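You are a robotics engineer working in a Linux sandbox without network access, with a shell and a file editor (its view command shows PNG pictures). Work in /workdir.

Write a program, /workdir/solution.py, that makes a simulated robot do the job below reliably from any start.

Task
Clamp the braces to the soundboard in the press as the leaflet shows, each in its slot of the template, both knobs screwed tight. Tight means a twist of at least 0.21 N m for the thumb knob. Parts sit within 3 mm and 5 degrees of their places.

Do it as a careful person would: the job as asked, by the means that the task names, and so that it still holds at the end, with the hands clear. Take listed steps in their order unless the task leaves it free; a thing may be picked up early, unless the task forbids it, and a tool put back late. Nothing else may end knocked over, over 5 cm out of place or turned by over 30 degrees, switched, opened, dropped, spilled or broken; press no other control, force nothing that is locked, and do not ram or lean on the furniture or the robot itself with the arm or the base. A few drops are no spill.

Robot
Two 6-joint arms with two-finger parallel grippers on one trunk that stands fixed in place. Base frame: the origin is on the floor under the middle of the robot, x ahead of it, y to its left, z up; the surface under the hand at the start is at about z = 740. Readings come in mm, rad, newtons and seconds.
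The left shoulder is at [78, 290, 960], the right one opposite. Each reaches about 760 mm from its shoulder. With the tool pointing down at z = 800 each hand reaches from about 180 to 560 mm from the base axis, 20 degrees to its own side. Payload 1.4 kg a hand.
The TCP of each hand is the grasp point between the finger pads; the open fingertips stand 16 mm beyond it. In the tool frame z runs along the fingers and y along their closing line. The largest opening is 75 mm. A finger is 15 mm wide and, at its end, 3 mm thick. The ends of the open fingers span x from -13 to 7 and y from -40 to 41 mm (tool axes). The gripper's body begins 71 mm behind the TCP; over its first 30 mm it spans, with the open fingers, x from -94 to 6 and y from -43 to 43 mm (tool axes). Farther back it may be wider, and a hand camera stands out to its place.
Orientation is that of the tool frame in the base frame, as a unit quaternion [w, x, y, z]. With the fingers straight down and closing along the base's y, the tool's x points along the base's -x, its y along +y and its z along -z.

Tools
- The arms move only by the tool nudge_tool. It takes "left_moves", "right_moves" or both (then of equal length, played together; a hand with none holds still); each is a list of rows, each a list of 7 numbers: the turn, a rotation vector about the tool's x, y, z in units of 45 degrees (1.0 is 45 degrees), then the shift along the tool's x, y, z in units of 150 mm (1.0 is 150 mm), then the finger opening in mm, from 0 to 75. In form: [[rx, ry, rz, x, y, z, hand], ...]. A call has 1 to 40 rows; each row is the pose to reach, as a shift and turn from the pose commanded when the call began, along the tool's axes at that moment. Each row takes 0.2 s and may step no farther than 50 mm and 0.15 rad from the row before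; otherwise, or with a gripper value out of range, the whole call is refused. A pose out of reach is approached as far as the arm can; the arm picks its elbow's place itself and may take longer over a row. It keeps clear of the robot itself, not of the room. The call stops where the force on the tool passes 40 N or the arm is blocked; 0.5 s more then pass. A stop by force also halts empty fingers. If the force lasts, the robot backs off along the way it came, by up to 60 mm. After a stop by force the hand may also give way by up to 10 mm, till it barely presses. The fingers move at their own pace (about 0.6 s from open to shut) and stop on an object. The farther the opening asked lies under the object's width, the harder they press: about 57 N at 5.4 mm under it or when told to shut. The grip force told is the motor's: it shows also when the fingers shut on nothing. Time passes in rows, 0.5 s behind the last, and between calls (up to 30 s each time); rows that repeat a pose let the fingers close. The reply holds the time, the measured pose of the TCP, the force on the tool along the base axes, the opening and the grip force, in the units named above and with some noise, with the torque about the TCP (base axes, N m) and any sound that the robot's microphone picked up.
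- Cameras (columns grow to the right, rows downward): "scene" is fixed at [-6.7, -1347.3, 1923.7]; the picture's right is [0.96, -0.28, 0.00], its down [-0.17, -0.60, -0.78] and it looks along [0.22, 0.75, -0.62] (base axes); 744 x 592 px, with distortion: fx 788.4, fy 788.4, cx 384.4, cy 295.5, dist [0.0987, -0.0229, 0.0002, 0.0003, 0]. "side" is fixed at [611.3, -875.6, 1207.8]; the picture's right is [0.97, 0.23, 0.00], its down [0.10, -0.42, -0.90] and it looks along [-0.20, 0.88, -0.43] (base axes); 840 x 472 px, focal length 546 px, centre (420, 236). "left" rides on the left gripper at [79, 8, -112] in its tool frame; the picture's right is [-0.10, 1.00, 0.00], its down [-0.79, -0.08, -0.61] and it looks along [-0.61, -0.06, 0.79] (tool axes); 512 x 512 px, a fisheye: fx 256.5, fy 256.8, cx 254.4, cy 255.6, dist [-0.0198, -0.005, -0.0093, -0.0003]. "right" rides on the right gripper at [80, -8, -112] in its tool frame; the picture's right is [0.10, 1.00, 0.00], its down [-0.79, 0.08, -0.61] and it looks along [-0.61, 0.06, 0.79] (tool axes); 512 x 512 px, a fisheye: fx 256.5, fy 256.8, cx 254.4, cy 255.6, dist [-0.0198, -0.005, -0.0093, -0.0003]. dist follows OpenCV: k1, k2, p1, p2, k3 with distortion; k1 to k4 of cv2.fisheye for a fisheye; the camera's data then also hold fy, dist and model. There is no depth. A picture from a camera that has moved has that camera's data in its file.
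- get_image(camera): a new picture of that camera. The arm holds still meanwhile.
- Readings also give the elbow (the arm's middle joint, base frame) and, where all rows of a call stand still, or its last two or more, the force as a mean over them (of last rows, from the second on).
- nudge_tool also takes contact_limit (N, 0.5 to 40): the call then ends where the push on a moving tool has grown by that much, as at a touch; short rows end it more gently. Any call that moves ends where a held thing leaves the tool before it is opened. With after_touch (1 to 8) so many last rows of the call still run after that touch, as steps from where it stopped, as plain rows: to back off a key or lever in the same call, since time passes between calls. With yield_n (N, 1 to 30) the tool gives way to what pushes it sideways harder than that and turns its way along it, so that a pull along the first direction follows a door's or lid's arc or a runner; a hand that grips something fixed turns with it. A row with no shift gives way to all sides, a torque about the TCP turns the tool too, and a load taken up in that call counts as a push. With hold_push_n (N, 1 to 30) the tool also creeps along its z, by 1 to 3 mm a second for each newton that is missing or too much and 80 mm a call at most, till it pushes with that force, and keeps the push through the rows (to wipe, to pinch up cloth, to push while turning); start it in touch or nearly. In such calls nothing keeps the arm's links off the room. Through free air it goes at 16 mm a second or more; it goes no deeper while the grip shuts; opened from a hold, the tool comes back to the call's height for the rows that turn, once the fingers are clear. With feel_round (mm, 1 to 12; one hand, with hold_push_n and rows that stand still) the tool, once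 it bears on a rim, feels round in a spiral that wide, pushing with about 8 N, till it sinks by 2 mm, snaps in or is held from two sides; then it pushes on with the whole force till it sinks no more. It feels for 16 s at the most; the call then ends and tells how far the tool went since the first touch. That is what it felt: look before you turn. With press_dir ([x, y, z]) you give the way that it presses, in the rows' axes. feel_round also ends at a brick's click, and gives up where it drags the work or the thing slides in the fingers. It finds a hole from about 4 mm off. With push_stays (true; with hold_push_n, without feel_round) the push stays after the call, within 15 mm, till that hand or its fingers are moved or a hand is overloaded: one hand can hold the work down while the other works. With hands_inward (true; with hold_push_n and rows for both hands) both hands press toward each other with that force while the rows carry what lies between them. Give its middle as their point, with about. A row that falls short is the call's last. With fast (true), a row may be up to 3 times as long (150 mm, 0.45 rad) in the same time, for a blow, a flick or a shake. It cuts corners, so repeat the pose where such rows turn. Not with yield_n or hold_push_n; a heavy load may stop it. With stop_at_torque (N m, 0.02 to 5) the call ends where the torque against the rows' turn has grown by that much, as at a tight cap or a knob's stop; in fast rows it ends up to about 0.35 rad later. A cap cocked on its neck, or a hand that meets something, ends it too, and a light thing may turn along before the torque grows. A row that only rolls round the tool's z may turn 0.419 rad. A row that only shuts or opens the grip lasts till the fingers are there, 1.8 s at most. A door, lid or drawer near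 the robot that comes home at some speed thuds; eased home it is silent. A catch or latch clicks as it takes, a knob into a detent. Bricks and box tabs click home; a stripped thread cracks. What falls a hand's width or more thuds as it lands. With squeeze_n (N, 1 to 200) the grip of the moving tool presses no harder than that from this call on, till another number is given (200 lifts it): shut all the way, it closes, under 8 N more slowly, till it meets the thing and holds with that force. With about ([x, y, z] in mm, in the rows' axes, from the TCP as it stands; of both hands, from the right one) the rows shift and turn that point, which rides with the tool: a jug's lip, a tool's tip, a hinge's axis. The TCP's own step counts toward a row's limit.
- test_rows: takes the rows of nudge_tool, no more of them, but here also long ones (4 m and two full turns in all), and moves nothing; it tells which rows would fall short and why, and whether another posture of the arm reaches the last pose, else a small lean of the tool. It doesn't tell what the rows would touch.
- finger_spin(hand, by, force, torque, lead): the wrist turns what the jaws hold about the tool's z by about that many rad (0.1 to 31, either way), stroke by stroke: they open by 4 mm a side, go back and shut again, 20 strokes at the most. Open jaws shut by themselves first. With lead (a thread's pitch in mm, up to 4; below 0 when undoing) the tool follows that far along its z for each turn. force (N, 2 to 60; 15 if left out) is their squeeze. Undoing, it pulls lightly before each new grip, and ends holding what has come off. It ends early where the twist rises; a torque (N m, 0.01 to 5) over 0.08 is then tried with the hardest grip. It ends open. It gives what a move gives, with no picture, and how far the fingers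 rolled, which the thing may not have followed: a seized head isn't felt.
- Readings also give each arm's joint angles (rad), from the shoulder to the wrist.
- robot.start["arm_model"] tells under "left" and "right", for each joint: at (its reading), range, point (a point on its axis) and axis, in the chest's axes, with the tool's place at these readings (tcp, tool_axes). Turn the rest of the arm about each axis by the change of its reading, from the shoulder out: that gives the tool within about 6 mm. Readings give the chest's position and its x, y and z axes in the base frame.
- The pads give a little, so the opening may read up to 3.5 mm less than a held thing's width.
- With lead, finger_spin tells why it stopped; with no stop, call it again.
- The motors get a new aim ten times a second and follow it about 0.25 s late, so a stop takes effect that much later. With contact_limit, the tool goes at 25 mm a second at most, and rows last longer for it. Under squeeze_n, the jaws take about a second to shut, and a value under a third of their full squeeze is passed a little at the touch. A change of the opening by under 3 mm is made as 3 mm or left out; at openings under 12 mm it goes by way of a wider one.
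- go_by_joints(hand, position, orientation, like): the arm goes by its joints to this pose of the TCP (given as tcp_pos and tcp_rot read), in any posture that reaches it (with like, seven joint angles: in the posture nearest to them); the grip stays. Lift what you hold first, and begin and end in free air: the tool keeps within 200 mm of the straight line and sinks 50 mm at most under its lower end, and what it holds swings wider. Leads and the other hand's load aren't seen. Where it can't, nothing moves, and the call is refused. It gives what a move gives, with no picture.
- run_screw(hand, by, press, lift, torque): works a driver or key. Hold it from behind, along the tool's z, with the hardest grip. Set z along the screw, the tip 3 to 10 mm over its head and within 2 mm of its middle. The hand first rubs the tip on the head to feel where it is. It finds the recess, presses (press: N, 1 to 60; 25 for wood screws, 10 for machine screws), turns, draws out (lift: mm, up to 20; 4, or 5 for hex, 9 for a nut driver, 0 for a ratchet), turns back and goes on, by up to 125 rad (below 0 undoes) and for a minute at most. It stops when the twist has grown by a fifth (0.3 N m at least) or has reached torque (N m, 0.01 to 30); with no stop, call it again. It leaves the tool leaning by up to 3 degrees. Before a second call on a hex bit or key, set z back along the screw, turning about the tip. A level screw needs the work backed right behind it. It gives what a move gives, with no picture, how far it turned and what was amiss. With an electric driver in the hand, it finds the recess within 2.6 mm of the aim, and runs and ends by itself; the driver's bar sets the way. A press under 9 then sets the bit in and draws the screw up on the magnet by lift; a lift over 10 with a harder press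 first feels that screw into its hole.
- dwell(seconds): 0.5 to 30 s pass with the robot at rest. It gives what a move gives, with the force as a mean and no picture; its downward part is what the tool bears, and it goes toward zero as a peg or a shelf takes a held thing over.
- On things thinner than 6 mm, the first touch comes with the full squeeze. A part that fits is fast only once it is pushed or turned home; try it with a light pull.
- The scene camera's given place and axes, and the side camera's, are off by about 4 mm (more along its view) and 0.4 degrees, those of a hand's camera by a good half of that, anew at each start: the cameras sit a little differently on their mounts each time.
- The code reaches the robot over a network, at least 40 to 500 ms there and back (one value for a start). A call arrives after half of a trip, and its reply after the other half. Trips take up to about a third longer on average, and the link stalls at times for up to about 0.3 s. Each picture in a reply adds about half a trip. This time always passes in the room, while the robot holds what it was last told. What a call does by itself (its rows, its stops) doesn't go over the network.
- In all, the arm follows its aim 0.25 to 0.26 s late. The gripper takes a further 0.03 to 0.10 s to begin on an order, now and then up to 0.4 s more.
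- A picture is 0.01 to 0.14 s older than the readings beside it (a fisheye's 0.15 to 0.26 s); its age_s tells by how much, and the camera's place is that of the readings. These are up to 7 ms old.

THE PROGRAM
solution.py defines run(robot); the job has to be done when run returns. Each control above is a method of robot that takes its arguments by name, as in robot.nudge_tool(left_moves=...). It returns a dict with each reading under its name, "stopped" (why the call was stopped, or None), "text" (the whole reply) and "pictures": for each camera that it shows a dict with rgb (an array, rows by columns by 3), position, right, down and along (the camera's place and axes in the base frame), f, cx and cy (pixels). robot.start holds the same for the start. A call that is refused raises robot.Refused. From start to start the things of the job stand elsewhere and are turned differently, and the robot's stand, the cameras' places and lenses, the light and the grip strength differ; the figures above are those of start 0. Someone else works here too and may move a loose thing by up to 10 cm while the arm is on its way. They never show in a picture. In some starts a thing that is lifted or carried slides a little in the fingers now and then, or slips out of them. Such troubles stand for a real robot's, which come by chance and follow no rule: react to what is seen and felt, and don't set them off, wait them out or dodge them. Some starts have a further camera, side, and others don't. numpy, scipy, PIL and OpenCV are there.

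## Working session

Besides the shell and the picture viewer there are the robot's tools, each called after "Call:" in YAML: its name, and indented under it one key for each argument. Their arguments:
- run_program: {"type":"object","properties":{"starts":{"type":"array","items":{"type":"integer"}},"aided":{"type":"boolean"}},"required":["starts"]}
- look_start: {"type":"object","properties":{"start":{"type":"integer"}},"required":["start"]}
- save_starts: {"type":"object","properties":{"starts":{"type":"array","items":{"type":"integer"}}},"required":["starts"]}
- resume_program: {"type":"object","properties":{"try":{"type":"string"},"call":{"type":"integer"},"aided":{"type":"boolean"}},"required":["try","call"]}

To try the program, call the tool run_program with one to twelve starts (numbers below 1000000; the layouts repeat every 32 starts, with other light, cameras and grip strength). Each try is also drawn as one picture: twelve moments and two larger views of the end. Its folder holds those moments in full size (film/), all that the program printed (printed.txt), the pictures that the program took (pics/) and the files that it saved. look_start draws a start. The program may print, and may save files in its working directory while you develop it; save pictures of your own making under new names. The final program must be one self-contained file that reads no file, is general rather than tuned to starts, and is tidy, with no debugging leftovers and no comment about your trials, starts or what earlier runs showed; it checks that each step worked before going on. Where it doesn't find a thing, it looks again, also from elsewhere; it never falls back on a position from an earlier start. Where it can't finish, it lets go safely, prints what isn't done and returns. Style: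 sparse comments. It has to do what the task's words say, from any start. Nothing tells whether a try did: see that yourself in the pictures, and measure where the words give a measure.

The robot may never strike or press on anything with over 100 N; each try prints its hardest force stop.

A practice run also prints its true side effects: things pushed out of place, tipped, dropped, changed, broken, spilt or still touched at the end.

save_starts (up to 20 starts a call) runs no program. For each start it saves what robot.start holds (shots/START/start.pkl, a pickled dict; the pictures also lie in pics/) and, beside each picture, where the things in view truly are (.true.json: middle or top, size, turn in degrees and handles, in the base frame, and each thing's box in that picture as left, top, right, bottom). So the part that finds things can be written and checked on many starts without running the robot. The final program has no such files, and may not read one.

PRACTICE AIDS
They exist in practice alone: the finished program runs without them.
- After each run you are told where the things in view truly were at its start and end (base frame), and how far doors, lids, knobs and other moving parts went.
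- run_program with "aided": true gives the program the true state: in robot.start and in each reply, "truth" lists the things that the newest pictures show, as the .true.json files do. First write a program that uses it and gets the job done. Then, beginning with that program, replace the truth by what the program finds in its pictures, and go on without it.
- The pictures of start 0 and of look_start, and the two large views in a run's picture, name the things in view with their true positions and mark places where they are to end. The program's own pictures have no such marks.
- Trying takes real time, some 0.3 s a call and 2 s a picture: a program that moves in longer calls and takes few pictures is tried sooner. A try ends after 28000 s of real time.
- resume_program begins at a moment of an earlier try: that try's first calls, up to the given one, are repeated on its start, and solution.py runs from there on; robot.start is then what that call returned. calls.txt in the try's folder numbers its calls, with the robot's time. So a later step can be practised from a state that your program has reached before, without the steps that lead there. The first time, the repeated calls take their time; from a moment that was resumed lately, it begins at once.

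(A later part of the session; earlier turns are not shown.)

```bash
cd /workdir && cat src/g_plan.py src/h_hands.py
```

```text
# Grasps

class Grasp:
    """A tool pose G in a thing's frame, with the fingertips over a point and down to the height low.

    The hand comes in at A, which leans about the thing's length where the arm would not reach otherwise.
    """

    def __init__(self, point, low, heading, tilt, span, slack, cost=0.0, lean=0.0):
        R = pointing(heading, tilt * DEG)
        p = np.array([*point, 0.0]) - R @ [2, 0, 14]
        p[2] = low - min((R @ [x, 0, 16])[2] for x in (-3, 7))
        self.G, self.span, self.opening, self.tilt = pose(R, p), span, min(75.0, span + slack), tilt
        self.A = shift(z=low + 3) @ pose(rx(lean * DEG)) @ shift(z=-low - 3) @ self.G
        self.low, self.proud = low, max(0.0, .8 - low)
        self.cost = cost + (tilt / (38 if tilt > 0 else 18)) ** 2 + (lean / 12) ** 2


def pinches(point, closing, span, low, slack, cost=0.0, tilts=range(-20, 51, 5), lean=0.0):
    return [Grasp(point, low, closing + way * 90 * DEG, tilt, span, slack, cost, lean) for way in (1, -1) for tilt in tilts]


def board_grasps(low):
    """From the sound hole to the outline, where the two edges are near enough to parallel."""
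    centre, grasps = SOUND_HOLE.mean(0), []
    out = resample(guitar(), .5)[0] - centre
    for angle, cost in ((20, .3), (30, .2), (40, 0), (50, .3), (100, .1), (105, .1)):
        far = np.linalg.norm(out[np.abs(np.arctan2(out[:, 1], out[:, 0]) - angle * DEG).argmin()])
        for a in (angle * DEG, -angle * DEG):
            grasps += pinches(centre + rz(a)[:2, 0] * (far + 22.9) / 2, a, far - 22.9, low, 9, cost + 9 * (low > 0))
    return grasps


def template_grasps():
    grasps = pinches((49, 0), 0, 67.6, .8, 7, .3) + pinches((19.4, 0), 0, 8.4, .8, 7, .8)
    for side in (1, -1):
        grasps += pinches((46, side * 41.5), 90 * DEG, 37, .8, 14, .5)
        grasps += [g for x, cost in ((-25, .3), (-45, .7), (-62, 1.4)) for g in pinches((x, side * 32), 90 * DEG, 55.8, -2, 7, cost)]
    return grasps


def wood_grasps(shape):
    """The grasps that are fit for the work, and rougher ones that only serve to bring the part nearer."""
    length, width = np.ptp(shape.outline, axis=0).tolist()
    xs, short, thin = np.linspace(-1, 1, 5) * (length / 2 - 14), length < 70, width < 8
    if shape.top < 10:
        return pinches((0, 0), 0, length, 1.5, 14, tilts=[45]) * short, [g for x in xs for g in pinches((x, 0), 90 * DEG, width, 1.5, 14, (x / 30) ** 2)]
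    sides = [g for x in xs for g in pinches((x, 0), 90 * DEG, width, 8.5, 14, (x / 30) ** 2)]
    ends = pinches((0, 0), 0, length, 8.5, 14, .6 if thin else .2) * short
    for grasp in sides + ends:
        grasp.cost += (grasp.tilt / (30 if grasp.span < 8 else 42)) ** 4
    leans = [(x, way * lean) for x in xs[::2] for way in (1, -1) for lean in (0, 8, 16, 24, 32, 40) if lean < 40 or thin]
    rough = [g for x, lean in leans for g in pinches((x, 0), 90 * DEG, width, 3 + abs(lean) / 5, 15, 2.0, range(0, 49, 8), lean)]
    rough += [Grasp((0, way * (2 - width / 2)), 11, way * 90 * DEG, tilt, length, 14, 4) for way in (1, -1) for tilt in range(46, 55)] * short
    return [g for g in sides if g.tilt <= 40 or not thin] + ends, rough


BOARD.grasps, BOARD.rough, TEMPLATE.grasps = board_grasps(-6.5), board_grasps(.5), template_grasps()
CAUL.grasps = [g for x in (-70, -45, -20, 0, 20, 45, 70) for g in pinches((x, 0), 90 * DEG, 22, 14, 20, (x / 35) ** 2)]
KNOB.grasps = [g for a in range(0, 180, 15) for g in pinches((0, 0), a * DEG, 30, 6, 18)]
for wood in [*UPRIGHT.values(), *LYING.values()]:
    wood.grasps, wood.rough = wood_grasps(wood)


def strain(model, T):
    """How awkward tool poses (any leading axes) are for an arm; infinite where it cannot take them."""
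    q, spare = joints(model.hand, inv(model.base()) @ T)
    q = q - model.terms(np.array([0, .9, 1.0, .8, 1.57, 0])) @ model.par[6:-6]
    room = np.delete(np.minimum(q - Q_MIN, Q_MAX - q), 2, -1).min(-1) / DEG
    cost = (38 / (np.maximum(spare, 0) + 10)) ** 2 + (7 / (np.maximum(room, 0) + 2)) ** 2
    return np.where((spare > 3) & (room > 2) & (q[..., 2] < 2.8), cost, np.inf)


def hand_clear(T, opening, boxes):
    fingers, bulk = apply(T, np.vstack(finger_lumps(opening))), apply(T, np.vstack(BODY + [CAMERA]))
    return clearance(fingers, boxes) > .4 and clearance(bulk, boxes) > 6


class Move:
    """One hand takes a thing by a grasp and puts it down at a pose."""

    def __init__(self, cost, hand, grasp, to):
        self.cost, self.hand, self.grasp, self.to = cost, hand, grasp, to


def efforts(models, grasps, poses, rise=25.0, taking=False):
    """The strain of coming down by rise, by arm, pose of the thing and grasp."""
    T = np.array(poses)[:, None] @ np.array([g.A if taking else g.G for g in grasps]).reshape(-1, 4, 4)
    return np.array([np.maximum(strain(model, T), strain(model, shift(z=rise) @ T)) for model in models])


def takeable(models, grasps, X, boxes):
    """Those of the grasps that an arm can take at X, and the strain for each arm."""
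    strains = efforts(models, grasps, [X], taking=True)
    keep = [k for k, g in enumerate(grasps) if np.isfinite(strains[..., k]).any() and hand_clear(X @ g.A, g.opening, boxes)]
    return [grasps[k] for k in keep], strains[..., keep]


def placing(models, grasps, taking, targets, boxes, rise=25.0, care=.5):
    """The easiest move to one of the targets, given the strain of taking the thing by each grasp; None if there is none."""
    costs = care * (efforts(models, grasps, targets, rise) + [g.cost for g in grasps]) + .5 * taking
    for index in np.argsort(costs, axis=None)[:600]:
        m, t, g = np.unravel_index(index, costs.shape)
        grasp = grasps[g]
        if np.isfinite(costs[m, t, g]) and hand_clear(shift(z=grasp.proud) @ targets[t] @ grasp.G, min(grasp.opening, grasp.span + 7), boxes):
            return Move(costs[m, t, g], models[m].hand, grasp, targets[t])
    return None


def best_move(models, grasps, X, targets, boxes, rise=25.0, care=.5):
    return placing(models, *takeable(models, grasps, X, boxes), targets, boxes, rise, care)


def best_detour(models, shape, X, spots, targets, boxes, rise):
    """The first of two moves that lead to a target by way of one of the spots, with the cost of both."""
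    early, taking = takeable(models, shape.grasps + shape.rough, X, boxes)
    first = .5 * ([g.cost for g in early] + taking + efforts(models, early, spots)).min((0, 2), initial=np.inf)
    ending = [g.cost for g in shape.grasps] + efforts(models, shape.grasps, targets, rise).min(1, keepdims=True)
    second = (ending + .5 * efforts(models, shape.grasps, spots)).min((0, 2), initial=50)
    moves = []
    for s in np.argsort(first + second)[:300]:
        there = len(moves) < 10 and placing(models, early, taking, [spots[s]], boxes)
        if there:
            on = best_move(models, shape.grasps, spots[s], targets, boxes, rise, 1.0)
            there.cost += on.cost if on else 50
            moves.append(there)
    return min(moves, key=lambda m: m.cost, default=None)


def drawn(press, hand, distance):
    """Where the press stands once the stud on this hand's side has come that much nearer."""
    pivot = min(apply(press, HOLES), key=lambda stud: SIDE[hand] * stud[1])
    return flat(*pivot, SIDE[hand] * distance / (2 * STUD)) @ shift(*-pivot) @ press


def best_sweep(models, seat, boxes):
    """The hand, the grasp and the two end headings of the handiest stroke that turns a knob on this seat."""
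    options = []
    for model, tilt in itertools.product(models, range(10, 51, 5)):
        grasp = Grasp((0, 0), 4.5, 0, tilt, 30, 14)
        headings = bearing(model.hand, seat) + np.arange(-90, 91, 10) * DEG
        T = np.array([flat(*seat, heading) @ grasp.G for heading in headings])
        costs = np.maximum(strain(model, T), strain(model, shift(z=20) @ T))
        costs[[not (np.isfinite(c) and hand_clear(shift(z=-2) @ t, grasp.opening, boxes)) for c, t in zip(costs, T)]] = np.inf
        for a, b in itertools.combinations(range(len(headings)), 2):
            options.append((costs[a:b + 1].max() / 2 + 30 / (b - a) + (tilt / 38) ** 2, model.hand, grasp, headings[b], headings[a]))
    cost, *sweep = min(options, key=lambda o: o[0])
    if not np.isfinite(cost):
        raise Trouble('the knob cannot be reached')
    return sweep


# Taking and putting

class Hands(Bench):
    """Takes things up and puts them down. A held thing's X is its pose in the tool's frame."""

    def on_press(self, X):
        return X[2, 3] > TABLE + 15 and (np.abs((inv(self.press.X) @ X)[:2, 3]) < (170, 100)).all()

    def exposed(self, shape, X):
        """The edges of a shape at X that a slot of the template does not hide."""
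        if shape.name in SIZES and self.on_press(X):
            return shape.edges[apply(inv(self.press.X) @ X, shape.edges.P)[:, 2] > BOARD.top + TEMPLATE.top + 1].coloured((0, 0, 0))
        return shape.edges

    def sight(self, arm, thing):
        higher = [t for t in self.things if t is not thing and t.top() > thing.top() - 1]
        pic = self.uncovered(arm.look(), higher)
        fit = fit_at(pic, self.exposed(thing.shape, thing.X), thing.X, on_table(1.5, 1, .3 if thing.shape in SMALL else .6))
        if fit.share < .45 or fit.good < 20:
            raise Trouble(f'the {thing.shape.name} is not where it was')
        thing.X = fit.X
        return pic, fit

    def seize(self, arm, thing, grasp, wider=3.0):
        """Comes down on a thing and shuts the fingers; tells whether they hold it."""
        goal = thing.X @ grasp.A
        over = shift(z=thing.shape.top - grasp.low + 4) @ goal
        arm.opening = grasp.opening
        arm.follow(arm.line(over), .4)
        arm.settle(over, 1.0, (.4, .4, .5, 1, 1, .3))
        arm.follow(arm.line(goal), .25)
        arm.settle(goal, 1.1, tries=3)
        miss = untwist(inv(arm.tool()) @ goal @ shift(z=12)) - [0, 0, 0, 0, 0, 12]
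        arm.grip(0, squeeze_n=thing.shape.squeeze)
        if not -4.5 < arm.width - grasp.span < wider:
            arm.grip(grasp.opening)
            return False
        self.forget(thing)
        arm.held, thing.grasp, thing.felt = thing, grasp, False
        thing.X = shift(z=12) @ twist(miss * [0, 1, 0, 1, 0, 1]) @ shift(z=-12) @ inv(grasp.G)
        return True

    def take(self, arm, thing, grasp, lift=55):
        small = thing.shape in SMALL
        arm.opening = min(75.0, grasp.opening + 25 * small)
        self.travel(arm, arm.model.solve(shift(z=30 + small * max(10, grasp.tilt)) @ thing.X @ grasp.A))
        self.sighting = self.sight(arm, thing)
        if not self.seize(arm, thing, grasp):
            raise Trouble(f'the fingers missed the {thing.shape.name}')
        if lift:
            arm.rise(lift, .3)
        self.feel(arm, arm.look(), spread(np.array([.3, .3, .5]), .9) if small else spread(2, 1.5))

    def feel(self, arm, pic, doubt):
        """Finds how the held thing sits in the fingers, where it may have slid down; doubt is about the fingertips, in the tool's axes."""
        thing, eye, small = arm.held, arm.model.eye(), arm.held.shape in SMALL
        if not arm.holds():
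            raise Trouble(f'the {thing.shape.name} slipped out of the fingers')
        if thing.shape is CAUL:  # its handle lies flat between the pads
            doubt = doubt * np.array([.1, 1, .1, 1, .1, 1]) ** 2
        edges, doubt = thing.shape.edges.coloured((0, 0, 0)), carried(doubt, inv(thing.X) @ shift(z=12))
        if small:  # too little of it shows to tell its distance
            ray = np.r_[0, 0, 0, unit((inv(thing.X) @ eye)[:3, 3])]
            across = np.eye(6) - .9 * np.outer(ray, ray)
            doubt = across @ doubt @ across
        down = -arm.tool()[2, :3] * [1, 0, 1]

        def slid(drop, swing=0):
            return Fit(pic, edges, inv(eye) @ pose(ry(swing * DEG), down * drop + 12 * UP) @ shift(z=-12) @ thing.X, doubt)

        fits = [slid(drop) for drop in (0, 2, 4, 6)]
        if not small and max(f.share for f in fits) < .8:
            fits += [slid(drop, swing) for swing in (5, -5, 10, -10, 15, -15) for drop in (0, 4)]
            fits += [Fit(pic, edges, max(fits, key=lambda f: f.share).C @ shift(x), doubt) for x in (-3.5, 3.5)]
        best = max(fits, key=lambda f: f.share)
        if not small and best.share < .45:
            raise Trouble(f'the {thing.shape.name} is not seen in the fingers')
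        if best.share > (max(.72, fits[0].share + .3) if small else fits[0].share + .06):
            thing.X = eye @ best.C
        elif not (small and thing.felt):
            thing.X = eye @ fits[0].C
        thing.felt = True

    def put(self, arm, X):
        goal = X @ inv(arm.held.X)
        self.travel(arm, arm.model.solve(shift(z=14) @ goal))
        arm.settle(shift(z=7) @ goal, 1.2)
        arm.follow(arm.line(shift(z=-1) @ goal), .2, False)
        self.let_go(arm, X, 10)

    def let_go(self, arm, X, slack):
        arm.relax()
        thing, arm.held = arm.held, None
        thing.X = X
        self.things.append(thing)
        arm.grip(max(arm.width + 4, min(thing.grasp.opening, thing.grasp.span + slack)))
        arm.rise(40)

    def misfit(self, arm, entry, keys, hover):
        """How far two key points of the held thing would miss their entry when dipped by the shoulder, with the derivative."""
        P, J, turn = arm.motion(apply(arm.held.X, keys))
        error = apply(entry, keys) - P
        arc = J[:, :2, 1] / J[:, 2:, 1]
        along, across = entry[:2, 0], entry[:2, 1]
        roll = rvec(entry[:3, :3] @ (arm.tool() @ arm.held.X)[:3, :3].T) @ entry[:3, 0]
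        table = np.concatenate([(error + UP * hover)[..., None], J], 2)
        side = np.concatenate([error[:, :2, None], J[:, :2]], 2) - arc[..., None] * np.concatenate([error[:, 2:, None], J[:, 2:]], 2)
        rows = np.vstack([along @ side.mean(0), across @ side, .2 * table[:, 2].mean(0), .15 * (table[0, 2] - table[1, 2]), .12 / DEG * np.r_[roll, entry[:3, 0] @ turn]])
        rows[3:, 0] -= np.clip(rows[3:, 0], -.2, .2)
        return rows[:, 0], rows[:, 1:]

    def base_in(self, pic, base, cover=(), doubt=.5):
        """The pose of the press, with the template if that is on it, or of the template alone, as this picture has it."""
        parts = []
        for layer in [base] + [t for t in self.stack if t.shape is TEMPLATE and t is not base]:
            edges = layer.shape.edges.raised(layer.X[2, 3] - base.X[2, 3])
            clear = self.uncovered(pic, [t for t in self.stack if t.top() > layer.top() + 1])
            parts.append(edges[locate(clear, edges, inv(pic.T) @ base.X)[0]])
        pic, edges = self.uncovered(pic, cover), sum(parts[1:], parts[0])
        fit = fit_at(pic, edges, base.X, on_table(doubt, .4 * doubt))
        if fit.share < .6:
            fit = max([fit] + [fit_at(pic, edges, base.X, spread(move / 4, move)) for move in (2, 4, 8)], key=lambda f: f.share)
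        if fit.share < .4:
            raise Trouble(f'the {base.shape.name} is not where it was')
        return fit.X

    def move_press(self, X):
        move = X @ inv(self.press.X)
        for thing in [self.press, *self.stack]:
            thing.X = move @ thing.X

    def track_press(self, arm):
        """Finds the press anew, with all that is on it, in case it has slid."""
        pic = self.view(arm, self.press.X[:3, 3], 330, 10)
        self.move_press(levelled(self.base_in(pic, self.press, doubt=9), self.press.X[2, 3]))

    def draw_press(self, distance):
        """Draws one end of the press towards the robot by its stud."""
        arm = self.nearer(self.press.X[:3, 3])
        stud = max(HOLES, key=lambda hole: SIDE[arm.hand] * apply(self.press.X, hole)[1])
        grasps, strains = takeable([arm.model], pinches(stud[:2], 0, 8, 22, 14), self.press.X, self.boxes())
        if not grasps:
            raise Trouble('the press cannot be reached')
        grasp = grasps[np.argmin(strains.ravel() + [g.cost for g in grasps])]
        arm.opening = grasp.opening
        self.travel(arm, arm.model.solve(shift(z=35) @ self.press.X @ grasp.G))
        start = self.base_in(arm.look(), self.press) @ grasp.G
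        arm.follow(arm.line(start), .25)
        arm.settle(start, 1.5, tries=2)
        arm.grip(0, squeeze_n=30)
        for lag in (0, 10, 20, 30):
            if start[0, 3] - arm.tool()[0, 3] < distance - 4:
                arm.follow(arm.line(shift(-distance - lag) @ start), .2, False)
        arm.relax()
        arm.grip(grasp.opening)
        self.move_press(drawn(self.press.X, arm.hand, start[0, 3] - arm.tool()[0, 3]))
        arm.rise(35)
        self.track_press(arm)

    def over(self, arm, base, doubt=.7):
        """Looks at the held thing and the thing under it; gives the latter's pose."""
        small = arm.held.shape in SMALL
        pic = self.uncovered(arm.look(), [t for t in self.stack if small and t.shape in SMALL])
        self.feel(arm, pic, spread(.2, .4) if small else spread(doubt, doubt))
        return self.base_in(pic, base, [arm.held])

    def offsets(self, arm, seat, keys):
        """How far key points of the held thing are from where they would be on the seat, in its axes."""
        return apply(inv(seat) @ arm.tool() @ arm.held.X, keys) - keys

    def align(self, arm, base, mouth, keys):
        """Hovers so that a dip takes the held thing's key points to mouth, in the base's frame; gives the base's pose."""
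        for look in range(4):
            seen = self.over(arm, base)
            if look == 3 or np.linalg.norm(self.misfit(arm, seen @ mouth, keys, 4)[0]) < .75:
                return seen
            arm.mend(lambda: self.misfit(arm, seen @ mouth, keys, 4), .45, 7)

    def onto_studs(self, arm, place):
        """Dips the held plate onto the studs' tips; gives the press's pose once both holes are on."""
        def look():
            press = self.over(arm, self.press, 1.5)
            return press, self.offsets(arm, press @ mouth, HOLES)

        mouth, aim = levelled(place, STUD_TOP), np.zeros(2)
        self.travel(arm, arm.model.solve(self.press.X @ shift(z=9) @ mouth @ inv(arm.held.X)))
        for along, aside in ((0, 0), (0, 0), (0, 0), (0, .6), (0, -.6), (2, 0), (-2, 0), (0, 1.2), (0, -1.2), (0, 0)):
            press = self.align(arm, self.press, mouth @ shift(*aim + (along, aside)), HOLES)
            arm.follow([arm.dipped(arm.q, self.offsets(arm, press @ mouth, HOLES)[:, 2].mean() + 7)], .2, False)
            press, holes = look()
            if holes[:, 2].min() > -2.5:
                aim = np.clip(aim - .5 * np.clip(holes[:, :2].mean(0) - (along, aside), -2, 2), -2, 2)
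                self.rub(arm, press @ mouth, [(4, aside, 0), (-4, aside, 0)], -3)
                press, holes = look()
            if holes[:, 2].min() < -2.5 and holes[:, 2].max() > -1.7:  # one hole is on: swing about it
                on = holes[:, 2].argmin()
                turns = np.array([1, -1, 1.6, -1.6]) * DEG * np.sign(holes[1 - on, 1] * HOLES[on, 0])
                self.rub(arm, press @ mouth, [(holes[on, 0], -HOLES[on, 0] * a, a) for a in turns], holes[:, 2].mean() - 4)
                press, holes = look()
            if holes[:, 2].max() < -1.7 and np.abs(holes[:, :2]).max() < 5:
                return press
            arm.follow([arm.dipped(arm.q, holes[:, 2].min() - 4.5)], .2, False)
        raise Trouble(f'the {arm.held.shape.name} does not go onto the studs')

    def slide_down(self, arm, place, press):
        """Lowers a plate along the studs, working it to and fro where their shanks begin, and lets it go."""
        def way(*stops):
            return [arm.model.solve(press @ shift(*stop) @ inv(arm.held.X)) for stop in stops]

        turn, z = levelled(place, 0), place[2, 3] + arm.held.grasp.proud
        press = press @ turn
        arm.follow(arm.line(press @ shift(z=SHANK_TOP - 4.5) @ inv(arm.held.X), 8), .2, False)
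        for angle in (0, 0, .5, -.5, 0, 1, -1, 0, 1.5, 0):
            press = self.over(arm, self.press, 1.5) @ turn
            holes = self.offsets(arm, press, HOLES)
            caught = holes[:, 2] > SHANK_TOP - 2.2
            if not caught.any():
                break
            swing = -6.5 * rz(angle)[:2, :2] @ unit(holes[caught, :2].mean(0) + 1e-3)
            arm.follow(way(*[(*(swing * s), SHANK_TOP - 2 - k / 3) for k, s in enumerate((0, .5, 1, 0, -.5, -1, 0, .5, 1, 0))]), .2, False)
        if z < SHANK_TOP - 8:
            arm.follow(arm.line(press @ shift(z=z) @ inv(arm.held.X), 8), .2, False)
        self.let_go(arm, self.press.X @ place, 9)

    def rub(self, arm, seat, offsets, enough):
        """Strokes the held thing to these offsets (x, y, yaw) from its seat, bearing down lightly, till it is low enough."""
        for x, y, yaw in offsets:
            now = inv(seat) @ arm.tool() @ arm.held.X
            if now[2, 3] < enough:
                return True
            stops = np.linspace([*now[:3, 3] - 2 * UP, yaw_of(now) if yaw else 0], [x, y, now[2, 3] - 4, yaw], 5)
            arm.follow([arm.model.solve(seat @ flat(*stop) @ inv(arm.held.X)) for stop in stops], .2, False)
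        return (inv(seat) @ arm.tool() @ arm.held.X)[2, 3] < enough

    def sound(self, arm, base, beside):
        """Sets the held brace down beside its slot; the touch tells where its foot is in the fingers."""
        thing = arm.held
        level = self.over(arm, base) @ beside
        arm.settle(shift(z=4) @ level @ inv(thing.X), 1.2, tries=3)
        arm.follow([arm.dipped(arm.q, self.offsets(arm, level, thing.shape.ends)[:, 2].mean() + 7)], .2, False)
        height = self.offsets(arm, self.over(arm, base) @ beside, thing.shape.ends)[:, 2].min()
        up, ray = arm.tool()[2, :3], unit(thing.X[:3, 3] - arm.model.eye()[:3, 3])
        way = ray * (ray @ up) + .5 * up
        thing.X = shift(*-height * way / (way @ up)) @ thing.X
        arm.follow([arm.dipped(arm.q, -5)], .2, False)

    def insert(self, arm, base, place, depth):
        """Works the held small part down by depth to its place in the base's frame."""
        thing = arm.held
        mouth, aside = shift(z=depth) @ place, unit(thing.grasp.G[:3, 1] * [1, 1, 0])
        ahead = np.cross(aside, UP)
        self.travel(arm, arm.model.solve(base.X @ shift(z=9) @ mouth @ inv(thing.X)))
        for k, trial in enumerate((0, 0, .9, -.9, 1.6, -1.6)):
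            if thing.shape is not KNOB and k % 2 == 0:
                self.sound(arm, base, mouth @ shift(y=6 * np.sign(apply(inv(place), (0, 60, 0))[1])))
            seat = self.align(arm, base, mouth @ shift(*aside * trial), thing.shape.ends) @ place
            arm.follow([arm.dipped(arm.q, self.offsets(arm, seat, thing.shape.ends)[:, 2].mean() - depth + 5)], .2, False)
            if self.rub(arm, seat, np.outer([-5, 4, -8, 7], ahead) + aside * trial, 4.8):
                down = self.rub(arm, seat, [4 * (a * ahead + b * aside) for a, b in ((0, 1), (0, -1), (1, 0), (-1, 0), (1, 1), (-1, -1), (0, 0))], .6)
                if self.offsets(arm, self.over(arm, base) @ place, thing.shape.ends)[:, 2].mean() < (5 if thing.shape is KNOB else 2.6):
                    return
                if not down and thing.shape is not KNOB:  # it has been pushed askew in the fingers
                    break
            arm.follow(arm.line(seat @ shift(z=depth + 5) @ inv(thing.X)), .2, False)
        raise Trouble(f'the {thing.shape.name} does not go in')

    def oversee(self, arm, base, point, far, tilt, lean=0.0, cover=()):
        """A picture of a point on the press, with the camera's place taken from the base that it shows."""
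        arm.opening = 75.0
        pic = self.view(arm, point, far, tilt, 0, lean)
        pic.T = base.X @ inv(self.base_in(pic, base, cover)) @ pic.T
        return pic

    def proud(self, arm, thing, base, place, levels=(0,)):
        """Looks how far a thing that has been let go stands above its place; either end may have stuck at one of the levels."""
        seat, half, small, brace = base.X @ place, thing.shape.ends[0, 0], thing.shape in SMALL, thing.shape.name in SIZES
        edges = self.exposed(thing.shape, seat).coloured((0, 0, 0))
        doubt = spread(np.array([1, .7 / half / DEG, .4]), np.array([.5, .5, .6 if brace else 1.2]))
        starts = [seat @ pose(ry((b - a) / 2 / half), (0, 0, (a + b) / 2)) for a, b in itertools.product(levels, repeat=2)]
        for tilt, lean in ((20, 0), (30, 12), (15, -12)):
            pic = self.oversee(arm, base, seat[:3, 3] + 7 * UP, 215 if small else 280, tilt, lean, [thing])
            pic = self.uncovered(pic, [t for t in self.stack if brace and t.shape in SMALL])
            fits = [Fit(pic, edges, inv(pic.T) @ X, doubt) for X in starts]
            fit = max(fits, key=lambda f: f.good * f.share * (1.2 if f is fits[0] else 1))
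            if fit.share > (.78 if brace else .55):
                thing.X = pic.T @ fit.C
                return apply(inv(seat) @ thing.X, thing.shape.ends)[:, 2].max()
        raise Trouble(f'the {thing.shape.name} is not at its place')

    def turn_knob(self, arm, seat, grasp, start, end, step, idle):
        """One stroke of the hand about a stud; gives the highest twist. idle collects the twists of a knob that runs freely."""
        def arc(a, b):
            return [arm.model.solve(flat(*seat, h) @ grasp.G) for h in np.linspace(a, b, 2 + int(abs(b - a) / (14.5 * DEG)))[1:]]

        heading, most = start, 0.0
        while heading > end + 1e-3 and most < TIGHT:
            goal = max(end, heading - (step if most < .1 else 4 * DEG))
            aims = arm.leading(arc(heading, goal))[0]
            arm.send(aims[:1] + aims[1::2] + aims[-1:] * 3)
            heading, reading = goal, arm.twist_about(seat)
            most = max(most, reading - np.median(idle))
            if most < .1:
                idle.append(reading)
        arm.relax()
        arm.grip(grasp.opening)
        if most < TIGHT:
            aims = arm.leading(arc(heading, start))[0]
            arm.send(aims[:1] + aims[1::2] + aims[-1:])
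        return most
```

```bash
cd /workdir && cat src/i_job.py; cat dev/hook.py dev/x7.py dev/tr.sh dev/sub.py
```

```text
# The job

HALF_TURN = flat(yaw=np.pi)
CUES = {BOARD: wooden, TEMPLATE: orange, CAUL: wooden}


class Job(Hands):

    def __init__(self, robot):
        super().__init__(robot)
        self.plates, self.scanned, self.work = {}, set(), None

    def survey(self):
        x, y = self.press.X[:2, 3]
        for hand, shape in (('right', TEMPLATE), ('left', BOARD)):
            if shape not in self.plates:
                places = [(x + ahead, y + SIDE[hand] * aside) for aside in (280, 420) for ahead in (-70, -200, 50)]
                pic, fit = self.find(self.arm(hand), shape, TABLE + 24, CUES[shape], places)
                self.learn(pic, fit, TABLE + 24)
                self.plates[shape] = Thing(shape, levelled(fit.X, TABLE + 24))
                self.rests[shape] = Thing(REST, levelled(fit.X, TABLE))
                self.things += [self.plates[shape], self.rests[shape]]
        pic, fit = self.find(self.nearer((x, y)), CAUL, TABLE, wooden, [(x - 185, y), (x - 185, y + 80), (x - 185, y - 80)])
        self.plates[CAUL] = Thing(CAUL, levelled(fit.X, TABLE))
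        self.things.append(self.plates[CAUL])

    def look_for(self, name, count):
        """Scans new places till so many of these parts are known; while none is, it scans them all again from other sides."""
        side = 1 if name == KNOB.name else -1
        places = [(x, y * side) for y in (250, 500, 50, -250, -500) for x in (330, 500, 670)[::1 if y % 100 else -1]]
        for turn in (0, 45, -45):
            for place in places:
                if sum(t.trust > .58 for t in self.loose(name)) < count and place not in self.scanned:
                    self.scan(self.nearer(place), place, turn=turn)
                    self.scanned.add(place)
            if self.loose(name):
                return
            self.scanned, count = set(), 1
        raise Trouble(f'no {name} is to be seen')

    def inspect(self, thing):
        """Takes a close look at a small part; gives it as it is now seen."""
        self.work = thing
        self.forget(thing)
        for turn in (0, 40):
            near = [t for t in self.scan(self.nearer(thing.X[:3, 3]), thing.X[:3, 3], 200, 0, turn) if t.shape.name == thing.shape.name]
            if near:
                return min(near, key=lambda t: apart(t.X, thing.X))
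        raise Trouble(f'the {thing.shape.name} is not where it was')

    def choose(self, name, count, targets):
        """The loose part of this name that is handiest for the targets."""
        def cost(thing):
            move = best_move(self.models, UPRIGHT.get(name, KNOB).grasps, thing.X, targets, self.boxes([thing]), 20, 1.0)
            return (move.cost if move else 20) + 5 * (thing.trust < .58) + 30 * (thing.shape in LYING.values())

        astray = [t for t in self.loose(name) if self.on_press(t.X)]
        if astray:
            return astray[0]
        self.look_for(name, count - sum(t.shape.name == name for t in self.stack))
        return self.inspect(min(self.loose(name), key=cost))

    def fetch(self, thing, targets, rise):
        """Takes a thing by a grasp that suits one of the targets, putting it down on the way where that helps."""
        self.work = thing
        for stops in range(4):
            boxes = self.boxes([thing])
            move = direct = best_move(self.models, thing.shape.grasps, thing.X, targets, boxes, rise, 1.0)
            if not direct or direct.cost > 3 + 2 * stops:
                spots = [X for X in self.spots(thing) if np.abs(apply(X, HOLES) - apply(thing.X, HOLES)).max() > 15]
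                detour = spots and best_detour(self.models, thing.shape, thing.X, spots, targets, boxes, rise)
                if detour and (not direct or detour.cost + 1 + 2 * stops < direct.cost):
                    move = detour
            if not move:
                break
            arm = self.arm(move.hand)
            if not self.on_press(thing.X):
                thing.origin = thing.X
            self.take(arm, thing, move.grasp)
            if move is direct:
                return arm, move.to
            self.put(arm, move.to)
        raise Trouble(f'the {thing.shape.name} cannot be reached')

    def lay_plate(self, shape, z):
        thing = self.work = self.plates[shape]
        places = [shift(z=z)] + [shift(z=z) @ HALF_TURN] * (shape is CAUL)
        place = min(places, key=lambda T: abs(yaw_of(inv(self.press.X @ T) @ thing.X)))
        holes = apply(inv(self.press.X @ place) @ thing.X, HOLES) - HOLES
        arm = self.arms[self.busy]
        if np.abs(holes[:, :2]).max() > 8 or holes[:, 2].max() + z > STUD_TOP - 3:
            arm, X = self.fetch(thing, [self.press.X @ T for T in places], STUD_TOP + 8 - z)
            place = inv(self.press.X) @ X
            self.slide_down(arm, place, self.onto_studs(arm, place))
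        for _ in range(3):
            if self.proud(arm, thing, self.press, place, (0, SHANK_TOP - z)) < 4.3:
                return self.settled(thing, self.press.X @ place)
            move = best_move(self.models, shape.grasps, thing.X, [self.press.X @ place], self.boxes([thing]), 10, 1.0)
            if not move:
                break
            arm = self.arm(move.hand)
            self.take(arm, thing, move.grasp, 0)
            self.slide_down(arm, place, self.over(arm, self.press))
        raise Trouble(f'the {shape.name} hangs on the studs')

    def lay_caul(self):
        """Lays the caul; where that would stretch the arms too far, the press is drawn a little nearer first."""
        def handy(press):
            strains = efforts(self.models, CAUL.grasps, [press @ shift(z=CAUL_LEVEL)], 35)
            return (strains + [g.cost for g in CAUL.grasps]).min() < 3.3

        while not handy(self.press.X) and apart(self.press.X, self.press.origin) < 30 and not self.on_press(self.plates[CAUL].X):
            hand = self.nearer(self.press.X[:3, 3]).hand
            self.draw_press(next((d for d in range(20, 60, 5) if handy(drawn(self.press.X, hand, d - 8))), 60))
        self.lay_plate(CAUL, CAUL_LEVEL)

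    def settled(self, thing, X):
        thing.X, self.work = X, None
        self.stack.append(thing)

    def stand_up(self, thing):
        """Rolls a brace that lies on its side, held by its ends, so far that it comes to stand on its foot when let go."""
        spots = self.spots(thing)

        def rolled(way):
            return [spot @ shift(z=8.6) @ pose(rx(way * 77 * DEG)) @ shift(z=-thing.shape.top / 2) for spot in spots]

        arm, X = self.fetch(thing, rolled(1) + rolled(-1), 20)
        foot = foot_side(*self.sighting, thing.shape)
        if foot * X[2, 1] > 0:
            self.put(arm, thing.origin)
            arm, X = self.fetch(thing, rolled(-foot), 20)
        self.put(arm, X)
        thing.X = levelled(X, TABLE)
        return self.inspect(thing)

    def set_brace(self, name, slot):
        template = self.plates[TEMPLATE]
        targets = [template.X @ slot, template.X @ slot @ HALF_TURN]
        thing = self.choose(name, len(SLOTS[name]), targets)
        while thing.shape is not UPRIGHT[name]:
            thing = self.stand_up(thing)
        arm, X = self.fetch(thing, targets, 20)
        place = inv(template.X) @ X
        self.insert(arm, template, place, TEMPLATE.top)
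        self.let_go(arm, X, 8)
        if self.proud(arm, thing, template, place) > 2.2:
            raise Trouble(f'the {name} is not down in its slot')
        self.settled(thing, X)

    def start_knob(self, x):
        targets = [self.press.X @ flat(x, 0, THREAD_TOP, yaw) for yaw in np.arange(0, 360, 15) * DEG]
        middle = (self.press.X[0, 3] - 190, 0)
        if middle not in self.scanned:
            self.scan(self.arm('left'), middle)
            self.scanned.add(middle)
        thing = self.choose(KNOB.name, 2, targets)
        arm, X = self.fetch(thing, targets, 20)
        place = inv(self.press.X) @ X
        self.insert(arm, self.press, place, STUD_TOP - THREAD_TOP)
        self.let_go(arm, X, 10)
        if self.proud(arm, thing, self.press, place) > 6:
            raise Trouble('the knob is not on its stud')
        thing.turns, thing.idle, thing.tight = 0, [.08], False
        self.settled(thing, X)

    def tighten(self, x):
        """Screws the knob on this stud down, stroke by stroke, till the twist tells that it is tight."""
        place = shift(x, 0, CAUL_TOP)
        knob = min(self.stack, key=lambda t: apart(t.X, self.press.X @ place))
        seat = (self.press.X @ place)[:3, 3]
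        hand, grasp, start, end = best_sweep(self.models, seat, self.boxes([knob, self.press]))
        arm = self.arm(hand)
        arm.opening = grasp.opening
        self.travel(arm, arm.model.solve(shift(z=30) @ flat(*seat, start) @ grasp.G))
        seat = (self.base_in(arm.look(), self.press) @ place)[:3, 3]
        ready = flat(*seat, start) @ grasp.G
        arm.follow(arm.line(ready), .3)
        squeeze = 22
        while True:
            arm.settle(ready, 1.5, tries=2)
            arm.grip(0, squeeze_n=squeeze)
            if not 25 < arm.width < 35:
                raise Trouble('the fingers missed the knob')
            knob.turns += (start - end) / (2 * np.pi)
            step = 4 * DEG if knob.tight else 15 * DEG if knob.turns > 5.1 else start - end
            most = self.turn_knob(arm, seat, grasp, start, end, step, knob.idle)
            knob.tight = most > .17
            if most >= TIGHT:
                break
            if knob.turns > 14:
                raise Trouble('the knob does not get tight')
            squeeze = min(squeeze + 6 * knob.tight, 50)
        arm.rise(30)
        if self.proud(arm, knob, self.press, place) > 3.5:
            raise Trouble('the knob is tight before it is down')

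    def clear_template(self, thing):
        """Takes a brace that lies astray on the template back to the mat."""
        template, (length, width, _) = self.plates[TEMPLATE], SIZES[thing.shape.name]
        grasps = [g for slack in (14, 22) for g in pinches((0, 0), 90 * DEG, width, 1.5, slack, (22 - slack) / 4)]
        grasps += pinches((0, 0), 0, length, 1.5, 14, 2.0) * (length < 70)
        for tilt in (15, 30, 0):
            pic = self.oversee(self.nearer(template.X[:3, 3]), template, template.X[:3, 3], 250, tilt)
            X = stray(self.uncovered(pic, [t for t in self.stack if t.shape in SMALL], 3), template.X)
            move = X is not None and best_move(self.models, grasps, X, self.spots(thing), self.boxes())
            if move:
                arm, thing.X = self.arm(move.hand), X
                self.travel(arm, arm.model.solve(shift(z=45) @ X @ move.grasp.A))
                if self.seize(arm, thing, move.grasp, 14):
                    arm.rise(55, .3)
                    return self.put(arm, move.to)

    def find_plate(self, thing):
        """Looks for a plate around the place where it was last, and on the studs."""
        point, shape, loose = thing.X[:3, 3], thing.shape, spread(np.array([3, 3, 2]), np.array([4, 4, 8]))
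        hung = [self.press.X @ shift(z=z) for z in (8, SHANK_TOP, STUD_TOP)]
        for step in ((0, 0), (-70, 0), (0, 90), (0, -90), (70, 0)):
            pic = self.view(self.nearer(point), np.r_[point[:2] + step, TABLE + 24], 340, 10)
            starts = [thing.X, *hung] + [X for z in (TABLE, TABLE + 24) for X in guesses(pic, shape, z, CUES[shape], 3)]
            fit = max((fit_at(pic, shape.edges, X, loose) for X in starts), key=lambda f: f.good * f.share)
            if fit.share > .55 and fit.good > len(shape.edges.P) / 8:
                thing.X = fit.X
                return self.things.append(thing)
        raise Trouble(f'the {shape.name} is not to be seen')

    def find_again(self, thing):
        if thing.shape is KNOB and thing in self.things and self.on_press(thing.X):
            return
        self.forget(thing)
        if thing.shape not in SMALL:
            return self.find_plate(thing)
        if thing.shape is not KNOB and self.on_press(thing.X):
            self.clear_template(thing)
            self.forget(thing)
        self.scan(self.nearer(thing.X[:3, 3]), thing.X[:3, 3])

    def spot_for(self, arm):
        """A handy place on the mat for the small part that this arm holds."""
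        thing, spots = arm.held, self.spots(arm.held)
        costs = efforts([arm.model], [thing.grasp], [*spots, thing.origin])[0, :-1, 0] + [apart(X, arm.tool()) / 300 for X in spots]
        free = (spots[k] for k in np.argsort(costs) if np.isfinite(costs[k]) and hand_clear(spots[k] @ thing.grasp.G, thing.grasp.opening, self.boxes()))
        return next(free, thing.origin)

    def free_hand(self):
        """Lifts the hand clear and puts down what it still holds."""
        arm = self.arms[self.busy]
        if arm.held and not arm.holds():
            arm.held.X, arm.held = arm.tool() @ arm.held.X, None
        if not arm.held:
            arm.grip(max(arm.opening, arm.width + 8))
        if arm.tool()[2, 3] < TABLE + 130:
            arm.rise(55)
        arm.anchor()
        if arm.held:
            self.put(arm, self.spot_for(arm) if arm.held.shape in SMALL else arm.held.origin)

    def recover(self):
        self.free_hand()
        if self.stack:
            with contextlib.suppress(Trouble):
                self.track_press(self.arms[self.busy])
        if self.work:
            self.find_again(self.work)
            self.work = None

    def steps(self):
        yield 'finding the press', self.find_press, ()
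        yield 'finding the plates', self.survey, ()
        yield 'the soundboard', self.lay_plate, (BOARD, 0)
        yield 'the template', self.lay_plate, (TEMPLATE, BOARD.top)
        for name, slots in SLOTS.items():
            for k, slot in enumerate(slots, 1):
                yield f'{name} {k}', self.set_brace, (name, slot)
        yield 'the caul', self.lay_caul, ()
        for words, x in (('left', STUD), ('right', -STUD)):
            yield f'putting on the {words} knob', self.start_knob, (x,)
        for words, x in (('tightening the left', STUD), ('tightening the right', -STUD), ('rechecking the left', STUD)):
            yield f'{words} knob', self.tighten, (x,)

    def attempt(self, step, args, refused):
        for trial in range(10):
            try:
                if trial:
                    self.recover()
                step(*args)
                return True
            except (Trouble, refused) as trouble:
                print('Trouble:', trouble)
        return False

    def withdraw(self):
        self.free_hand()
        self.park(self.arms[self.busy])


def run(robot):
    job = Job(robot)
    steps = list(job.steps())
    while steps and job.attempt(*steps[0][1:], robot.Refused):
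        steps.pop(0)
    job.attempt(job.withdraw, (), robot.Refused)
    print('Not done: ' + ', '.join(words for words, _, _ in steps) if steps else 'The braces are clamped and both knobs are tight.')


import pickle, time, os, copy, traceback
np.set_printoptions(precision=2, suppress=True, linewidth=170)
REC = {'pics': [], 'calls': [], 'notes': []}
_look, _note = Arm.look, Arm.note
NOW = {'t': 0.0, 'call': 0, 'reply': None}


def say(*a):
    with open('log.txt', 'a') as f:
        print(f"[{NOW['t']:.0f}s c{NOW['call']} p{len(REC['pics']) - 1}]", *a, file=f)


def look_(self):
    pic = _look(self)
    REC['pics'].append(dict(hand=self.hand, q=pic.q, T=pic.T, cov=pic.cov, width=self.width, mount=self.model.mount, eye=self.model.eye(),
                            gains=self.gains, f=pic.f, c=pic.c, k=pic.k, t=NOW['t'], call=NOW['call'], fits=[], truth=NOW.get('truth')))
    pic.rec = REC['pics'][-1]
    return pic


def note_(self, reply):
    _note(self, reply)
    NOW['t'], NOW['reply'] = reply['t'], reply
    REC['calls'].append((self.hand, reply['t'], self.q.copy(), getattr(self, 'aim', self.q).copy(), self.width, reply[self.hand + '_force'], reply[self.hand + '_ft_torque'], NOW['call'], self.model.tool(self.q)))
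    for line in reply.get('text', '').split('\n'):
        if 'sound' in line or 'heard' in line:
            say(line)


Arm.look, Arm.note = look_, note_
_fit = Fit.__init__


def fit_(self, pic, E, guess, cov, reach=None):
    _fit(self, pic, E, guess, cov, reach)
    if hasattr(pic, 'rec'):
        pic.rec['fits'].append(dict(E=len(E.P), top=round(float(E.P[:, 2].max()), 1), guess=guess, cov=cov, C=self.C, good=self.good, share=self.share))


Fit.__init__ = fit_


class Counted:
    def __init__(self, robot):
        self.robot, self.start, self.Refused = robot, robot.start, robot.Refused

    def __getattr__(self, name):
        f = getattr(self.robot, name)

        def call(**kw):
            r = f(**kw)
            NOW['call'] += 1
            if 'truth' in r:
                NOW['truth'] = r['truth']
            return r
        return call


def dump():
    pickle.dump(REC, open('rec.pkl', 'wb'))


def freeze(o, memo):
    if isinstance(o, Shape):
        return ('@shape', o.name, o.top)
    if isinstance(o, Counted):
        return ('@robot',)
    if isinstance(o, (list, tuple)):
        return type(o)(freeze(v, memo) for v in o)
    if isinstance(o, dict):
        return {freeze(k, memo): freeze(v, memo) for k, v in o.items()}
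    if type(o).__name__ in globals() and hasattr(o, '__dict__'):
        if id(o) in memo:
            return ('@ref', id(o))
        memo.add(id(o))
        return ('@obj', id(o), type(o).__name__, freeze(o.__dict__, memo))
    return o


def thaw(o, memo, robot):
    if isinstance(o, tuple) and o and isinstance(o[0], str) and o[0][:1] == '@':
        if o[0] == '@shape':
            return next(s for s in [v for v in globals().values() if isinstance(v, Shape)] + [*UPRIGHT.values(), *LYING.values()] if (s.name, s.top) == o[1:])
        if o[0] == '@robot':
            return robot
        if o[0] == '@ref':
            return memo[o[1]]
        memo[o[1]] = new = object.__new__(globals()[o[2]])
        new.__dict__.update(thaw(o[3], memo, robot))
        return new
    if isinstance(o, (list, tuple)):
        return type(o)(thaw(v, memo, robot) for v in o)
    if isinstance(o, dict):
        return {thaw(k, memo, robot): thaw(v, memo, robot) for k, v in o.items()}
    return o


def checkpoint(b, name):
    pickle.dump((NOW['call'], freeze(b, set())), open(f'ck_{name}.pkl', 'wb'))



def restored(robot, cls):
    robot = Counted(robot)
    if 'STATE' not in globals():
        return cls(robot), True
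    import base64, zlib
    NOW['call'], state = pickle.loads(zlib.decompress(base64.b64decode(STATE)))
    b = thaw(state, {}, robot)
    b.__class__ = cls
    for arm in b.arms.values():
        arm.__dict__.setdefault('gains', 1.0)
    return b, False


_send = Arm.send
REC['sends'] = []


def send_(self, aims, pace=1.0, **options):
    before, aim = self.q.copy(), self.aim.copy()
    try:
        return _send(self, aims, pace, **options)
    finally:
        r = NOW['reply']
        REC['sends'].append(dict(hand=self.hand, q0=before, aim0=aim, aims=np.clip(aims, Q_MIN, Q_MAX), q=self.q.copy(), pace=pace, call=NOW['call'], t=NOW['t'],
                                 held=self.held.shape.name if self.held else None, F=r[self.hand + '_force'], M=r[self.hand + '_ft_torque'], opt=options))


Arm.send = send_


def traced(cls, name, after):
    f = getattr(cls, name)

    def g(self, *a, **k):
        c = NOW['call']
        r = f(self, *a, **k)
        after(self, r, NOW['call'] - c, *a, **k)
        return r
    setattr(cls, name, g)


def _heights(self, r, n, arm, level, keys):
    say('   keys', r.ravel(), 'shares', [round(f['share'], 2) for f in REC['pics'][-1]['fits']])


traced(Hands, 'offsets', _heights)
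traced(Arm, 'mend', lambda self, r, n, measure, within, tries: within < .6 and say('   mend', n, measure()[0]))
traced(Hands, 'take', lambda self, r, n, arm, thing, grasp, *a: say('took', f'@{arm.tool()[0, 3]:.0f},{arm.tool()[1, 3]:.0f} lean {np.linalg.norm(rvec(grasp.A[:3, :3] @ grasp.G[:3, :3].T)) / DEG:.0f}', thing.shape.name, arm.hand, 'tilt', grasp.tilt, apply(grasp.G, [2, 0, 14]), 'span', round(grasp.span, 1), 'width', round(arm.width, 1), 'calls', n))

traced(Bench, 'scan', lambda self, r, n, arm, point, *a, **k: say('scan', np.round(point[:2]), [f"{t.shape.name[:4]}{t.shape.top}@{t.X[0, 3]:.0f},{t.X[1, 3]:.0f} {t.trust:.2f}" for t in r]))

_rub = Hands.rub


def rub_(self, arm, seat, offsets, enough):
    out, r = [str((inv(seat) @ arm.tool() @ arm.held.X)[:3, 3].round(1)) + ':'] * bool(len(offsets)), False
    for o in offsets:
        r = _rub(self, arm, seat, [o], enough)
        out.append(str((inv(seat) @ arm.tool() @ arm.held.X)[:3, 3].round(1)))
        if r:
            break
    out and say('   rub', r, *out)
    return r


Hands.rub = rub_


def truth_of(name):
    return [(np.round(t['centre']).astype(int).tolist(), round(t['yaw']), round(t['tilt'])) for t in NOW.get('truth') or [] if name in t['name'] and 'rest' not in t['name']]


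traced(Hands, 'proud', lambda self, r, n, arm, thing, *a: say('proud', thing.shape.name, round(r, 1), [round(f['share'], 2) for f in REC['pics'][-1]['fits']], [t for t in truth_of(thing.shape.name) if t[0][2] > 758]))
traced(Hands, 'turn_knob', lambda self, r, n, arm, seat, grasp, start, end, step, idle: say('   stroke', arm.hand, grasp.tilt, round(start / DEG), round(end / DEG), f'most {r:.2f} idle {np.median(idle):.2f} calls {n}'))
traced(Job, "find_again", lambda self, r, n, thing: say('again', thing.shape.name, untwist(thing.X), truth_of(thing.shape.name)))


def print(*a, **k):
    import builtins
    if k or a[0] != 'Trouble:':
        builtins.print(*a, **k)
    if not k:
        say('##', *a)


def run(robot):
    b, fresh = restored(robot, Job)
    for key, value in dict(scanned=set(), work=None, idle={}, done=0).items():
        b.__dict__.setdefault(key, value)
    for t in b.things:
        t.__dict__.setdefault('origin', t.X)
    b.done = globals().get('FIRST', b.done)
    steps = list(b.steps())[:globals().get('LAST', 99)]
    steps = [(n, (lambda *a: None) if k in globals().get('SKIP', ()) else f, a) for k, (n, f, a) in enumerate(steps)]
    t0 = time.time()
    try:
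        while b.done < len(steps) and b.attempt(*steps[b.done][1:], robot.Refused):
            b.done += 1
            say('done', steps[b.done - 1][0], f'real {time.time() - t0:.0f}')
            checkpoint(b, str(b.done))
        b.attempt(b.withdraw, (), robot.Refused)
        print('left:', [s[0] for s in steps[b.done:]][:1], f'real {time.time() - t0:.0f}')
    except Exception:
        say(traceback.format_exc()[-900:])
        print('crash')
    finally:
        dump()


_sound = Hands.sound


def sound_(self, arm, base, beside):
    before = arm.held.X[:3, 3].copy()
    _sound(self, arm, base, beside)
    say('   sound', arm.held.X[:3, 3] - before)


Hands.sound = sound_
traced(Job, 'stand_up', lambda self, r, n, thing: say('stood', r.shape.top, truth_of(thing.shape.name)))
traced(Hands, 'put', lambda self, r, n, arm, X: say('put', untwist(X)))
_foot = foot_side


def foot_side(pic, fit, shape):
    r = _foot(pic, fit, shape)
    say('   foot', r, 'eye', inv(fit.C)[:3, 3], [round(f['share'], 2) for f in pic.rec['fits']], round(yaw_of(fit.X) / DEG), [t for t in truth_of(shape.name) if t[2] > 45])
    return r
traced(Hands, 'track_press', lambda self, r, n, arm: say('press', self.press.X[:2, 3], round(yaw_of(self.press.X) / DEG, 1), [round(f['share'], 2) for f in REC['pics'][-1]['fits']], truth_of('orange')))
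traced(Hands, 'draw_press', lambda self, r, n, d: say('drew', d, n))
#!/bin/bash
# troubles of a run, with repeats folded
for d in /workdir/runs/$1_start*; do echo "== $(basename $d) $(grep -c . $d/log.txt) lines"; grep -E "##|Error|File" $d/log.txt | sed -e 's/## Trouble: //' -e 's/; the commanded pose.*//' -e 's/the \(left\|right\) arm was stopped: //' | awk '{k=$0; sub(/^\[[^]]*\] /,"",k); if(k==last){n++} else {if(n)printf " (+%d)",n; if(NR>1)printf "\n"; printf "  %s",substr($0,1,150); n=0}; last=k} END{if(n)printf " (+%d)",n; printf "\n"}'; done
def sub(f,a,b,n=1):
    s=open('/workdir/src/'+f).read(); assert s.count(a)>=1,(f,a); assert n==0 or s.count(a)==n,(f,a,s.count(a)); open('/workdir/src/'+f,'w').write(s.replace(a,b))
def swap(f,name,new):
    import re
    s=open('/workdir/src/'+f).read()
    m=re.search(r'^( *)(def|class) '+name+r'\b.*\n(?:(?:\1 +.*)?\n)*',s,re.M); assert m,name
    old=m.group(0); tail=old[len(old.rstrip('\n')):]
    open('/workdir/src/'+f,'w').write(s[:m.start()]+(new.strip('\n')+tail if new.strip() else '')+s[m.end():])
```

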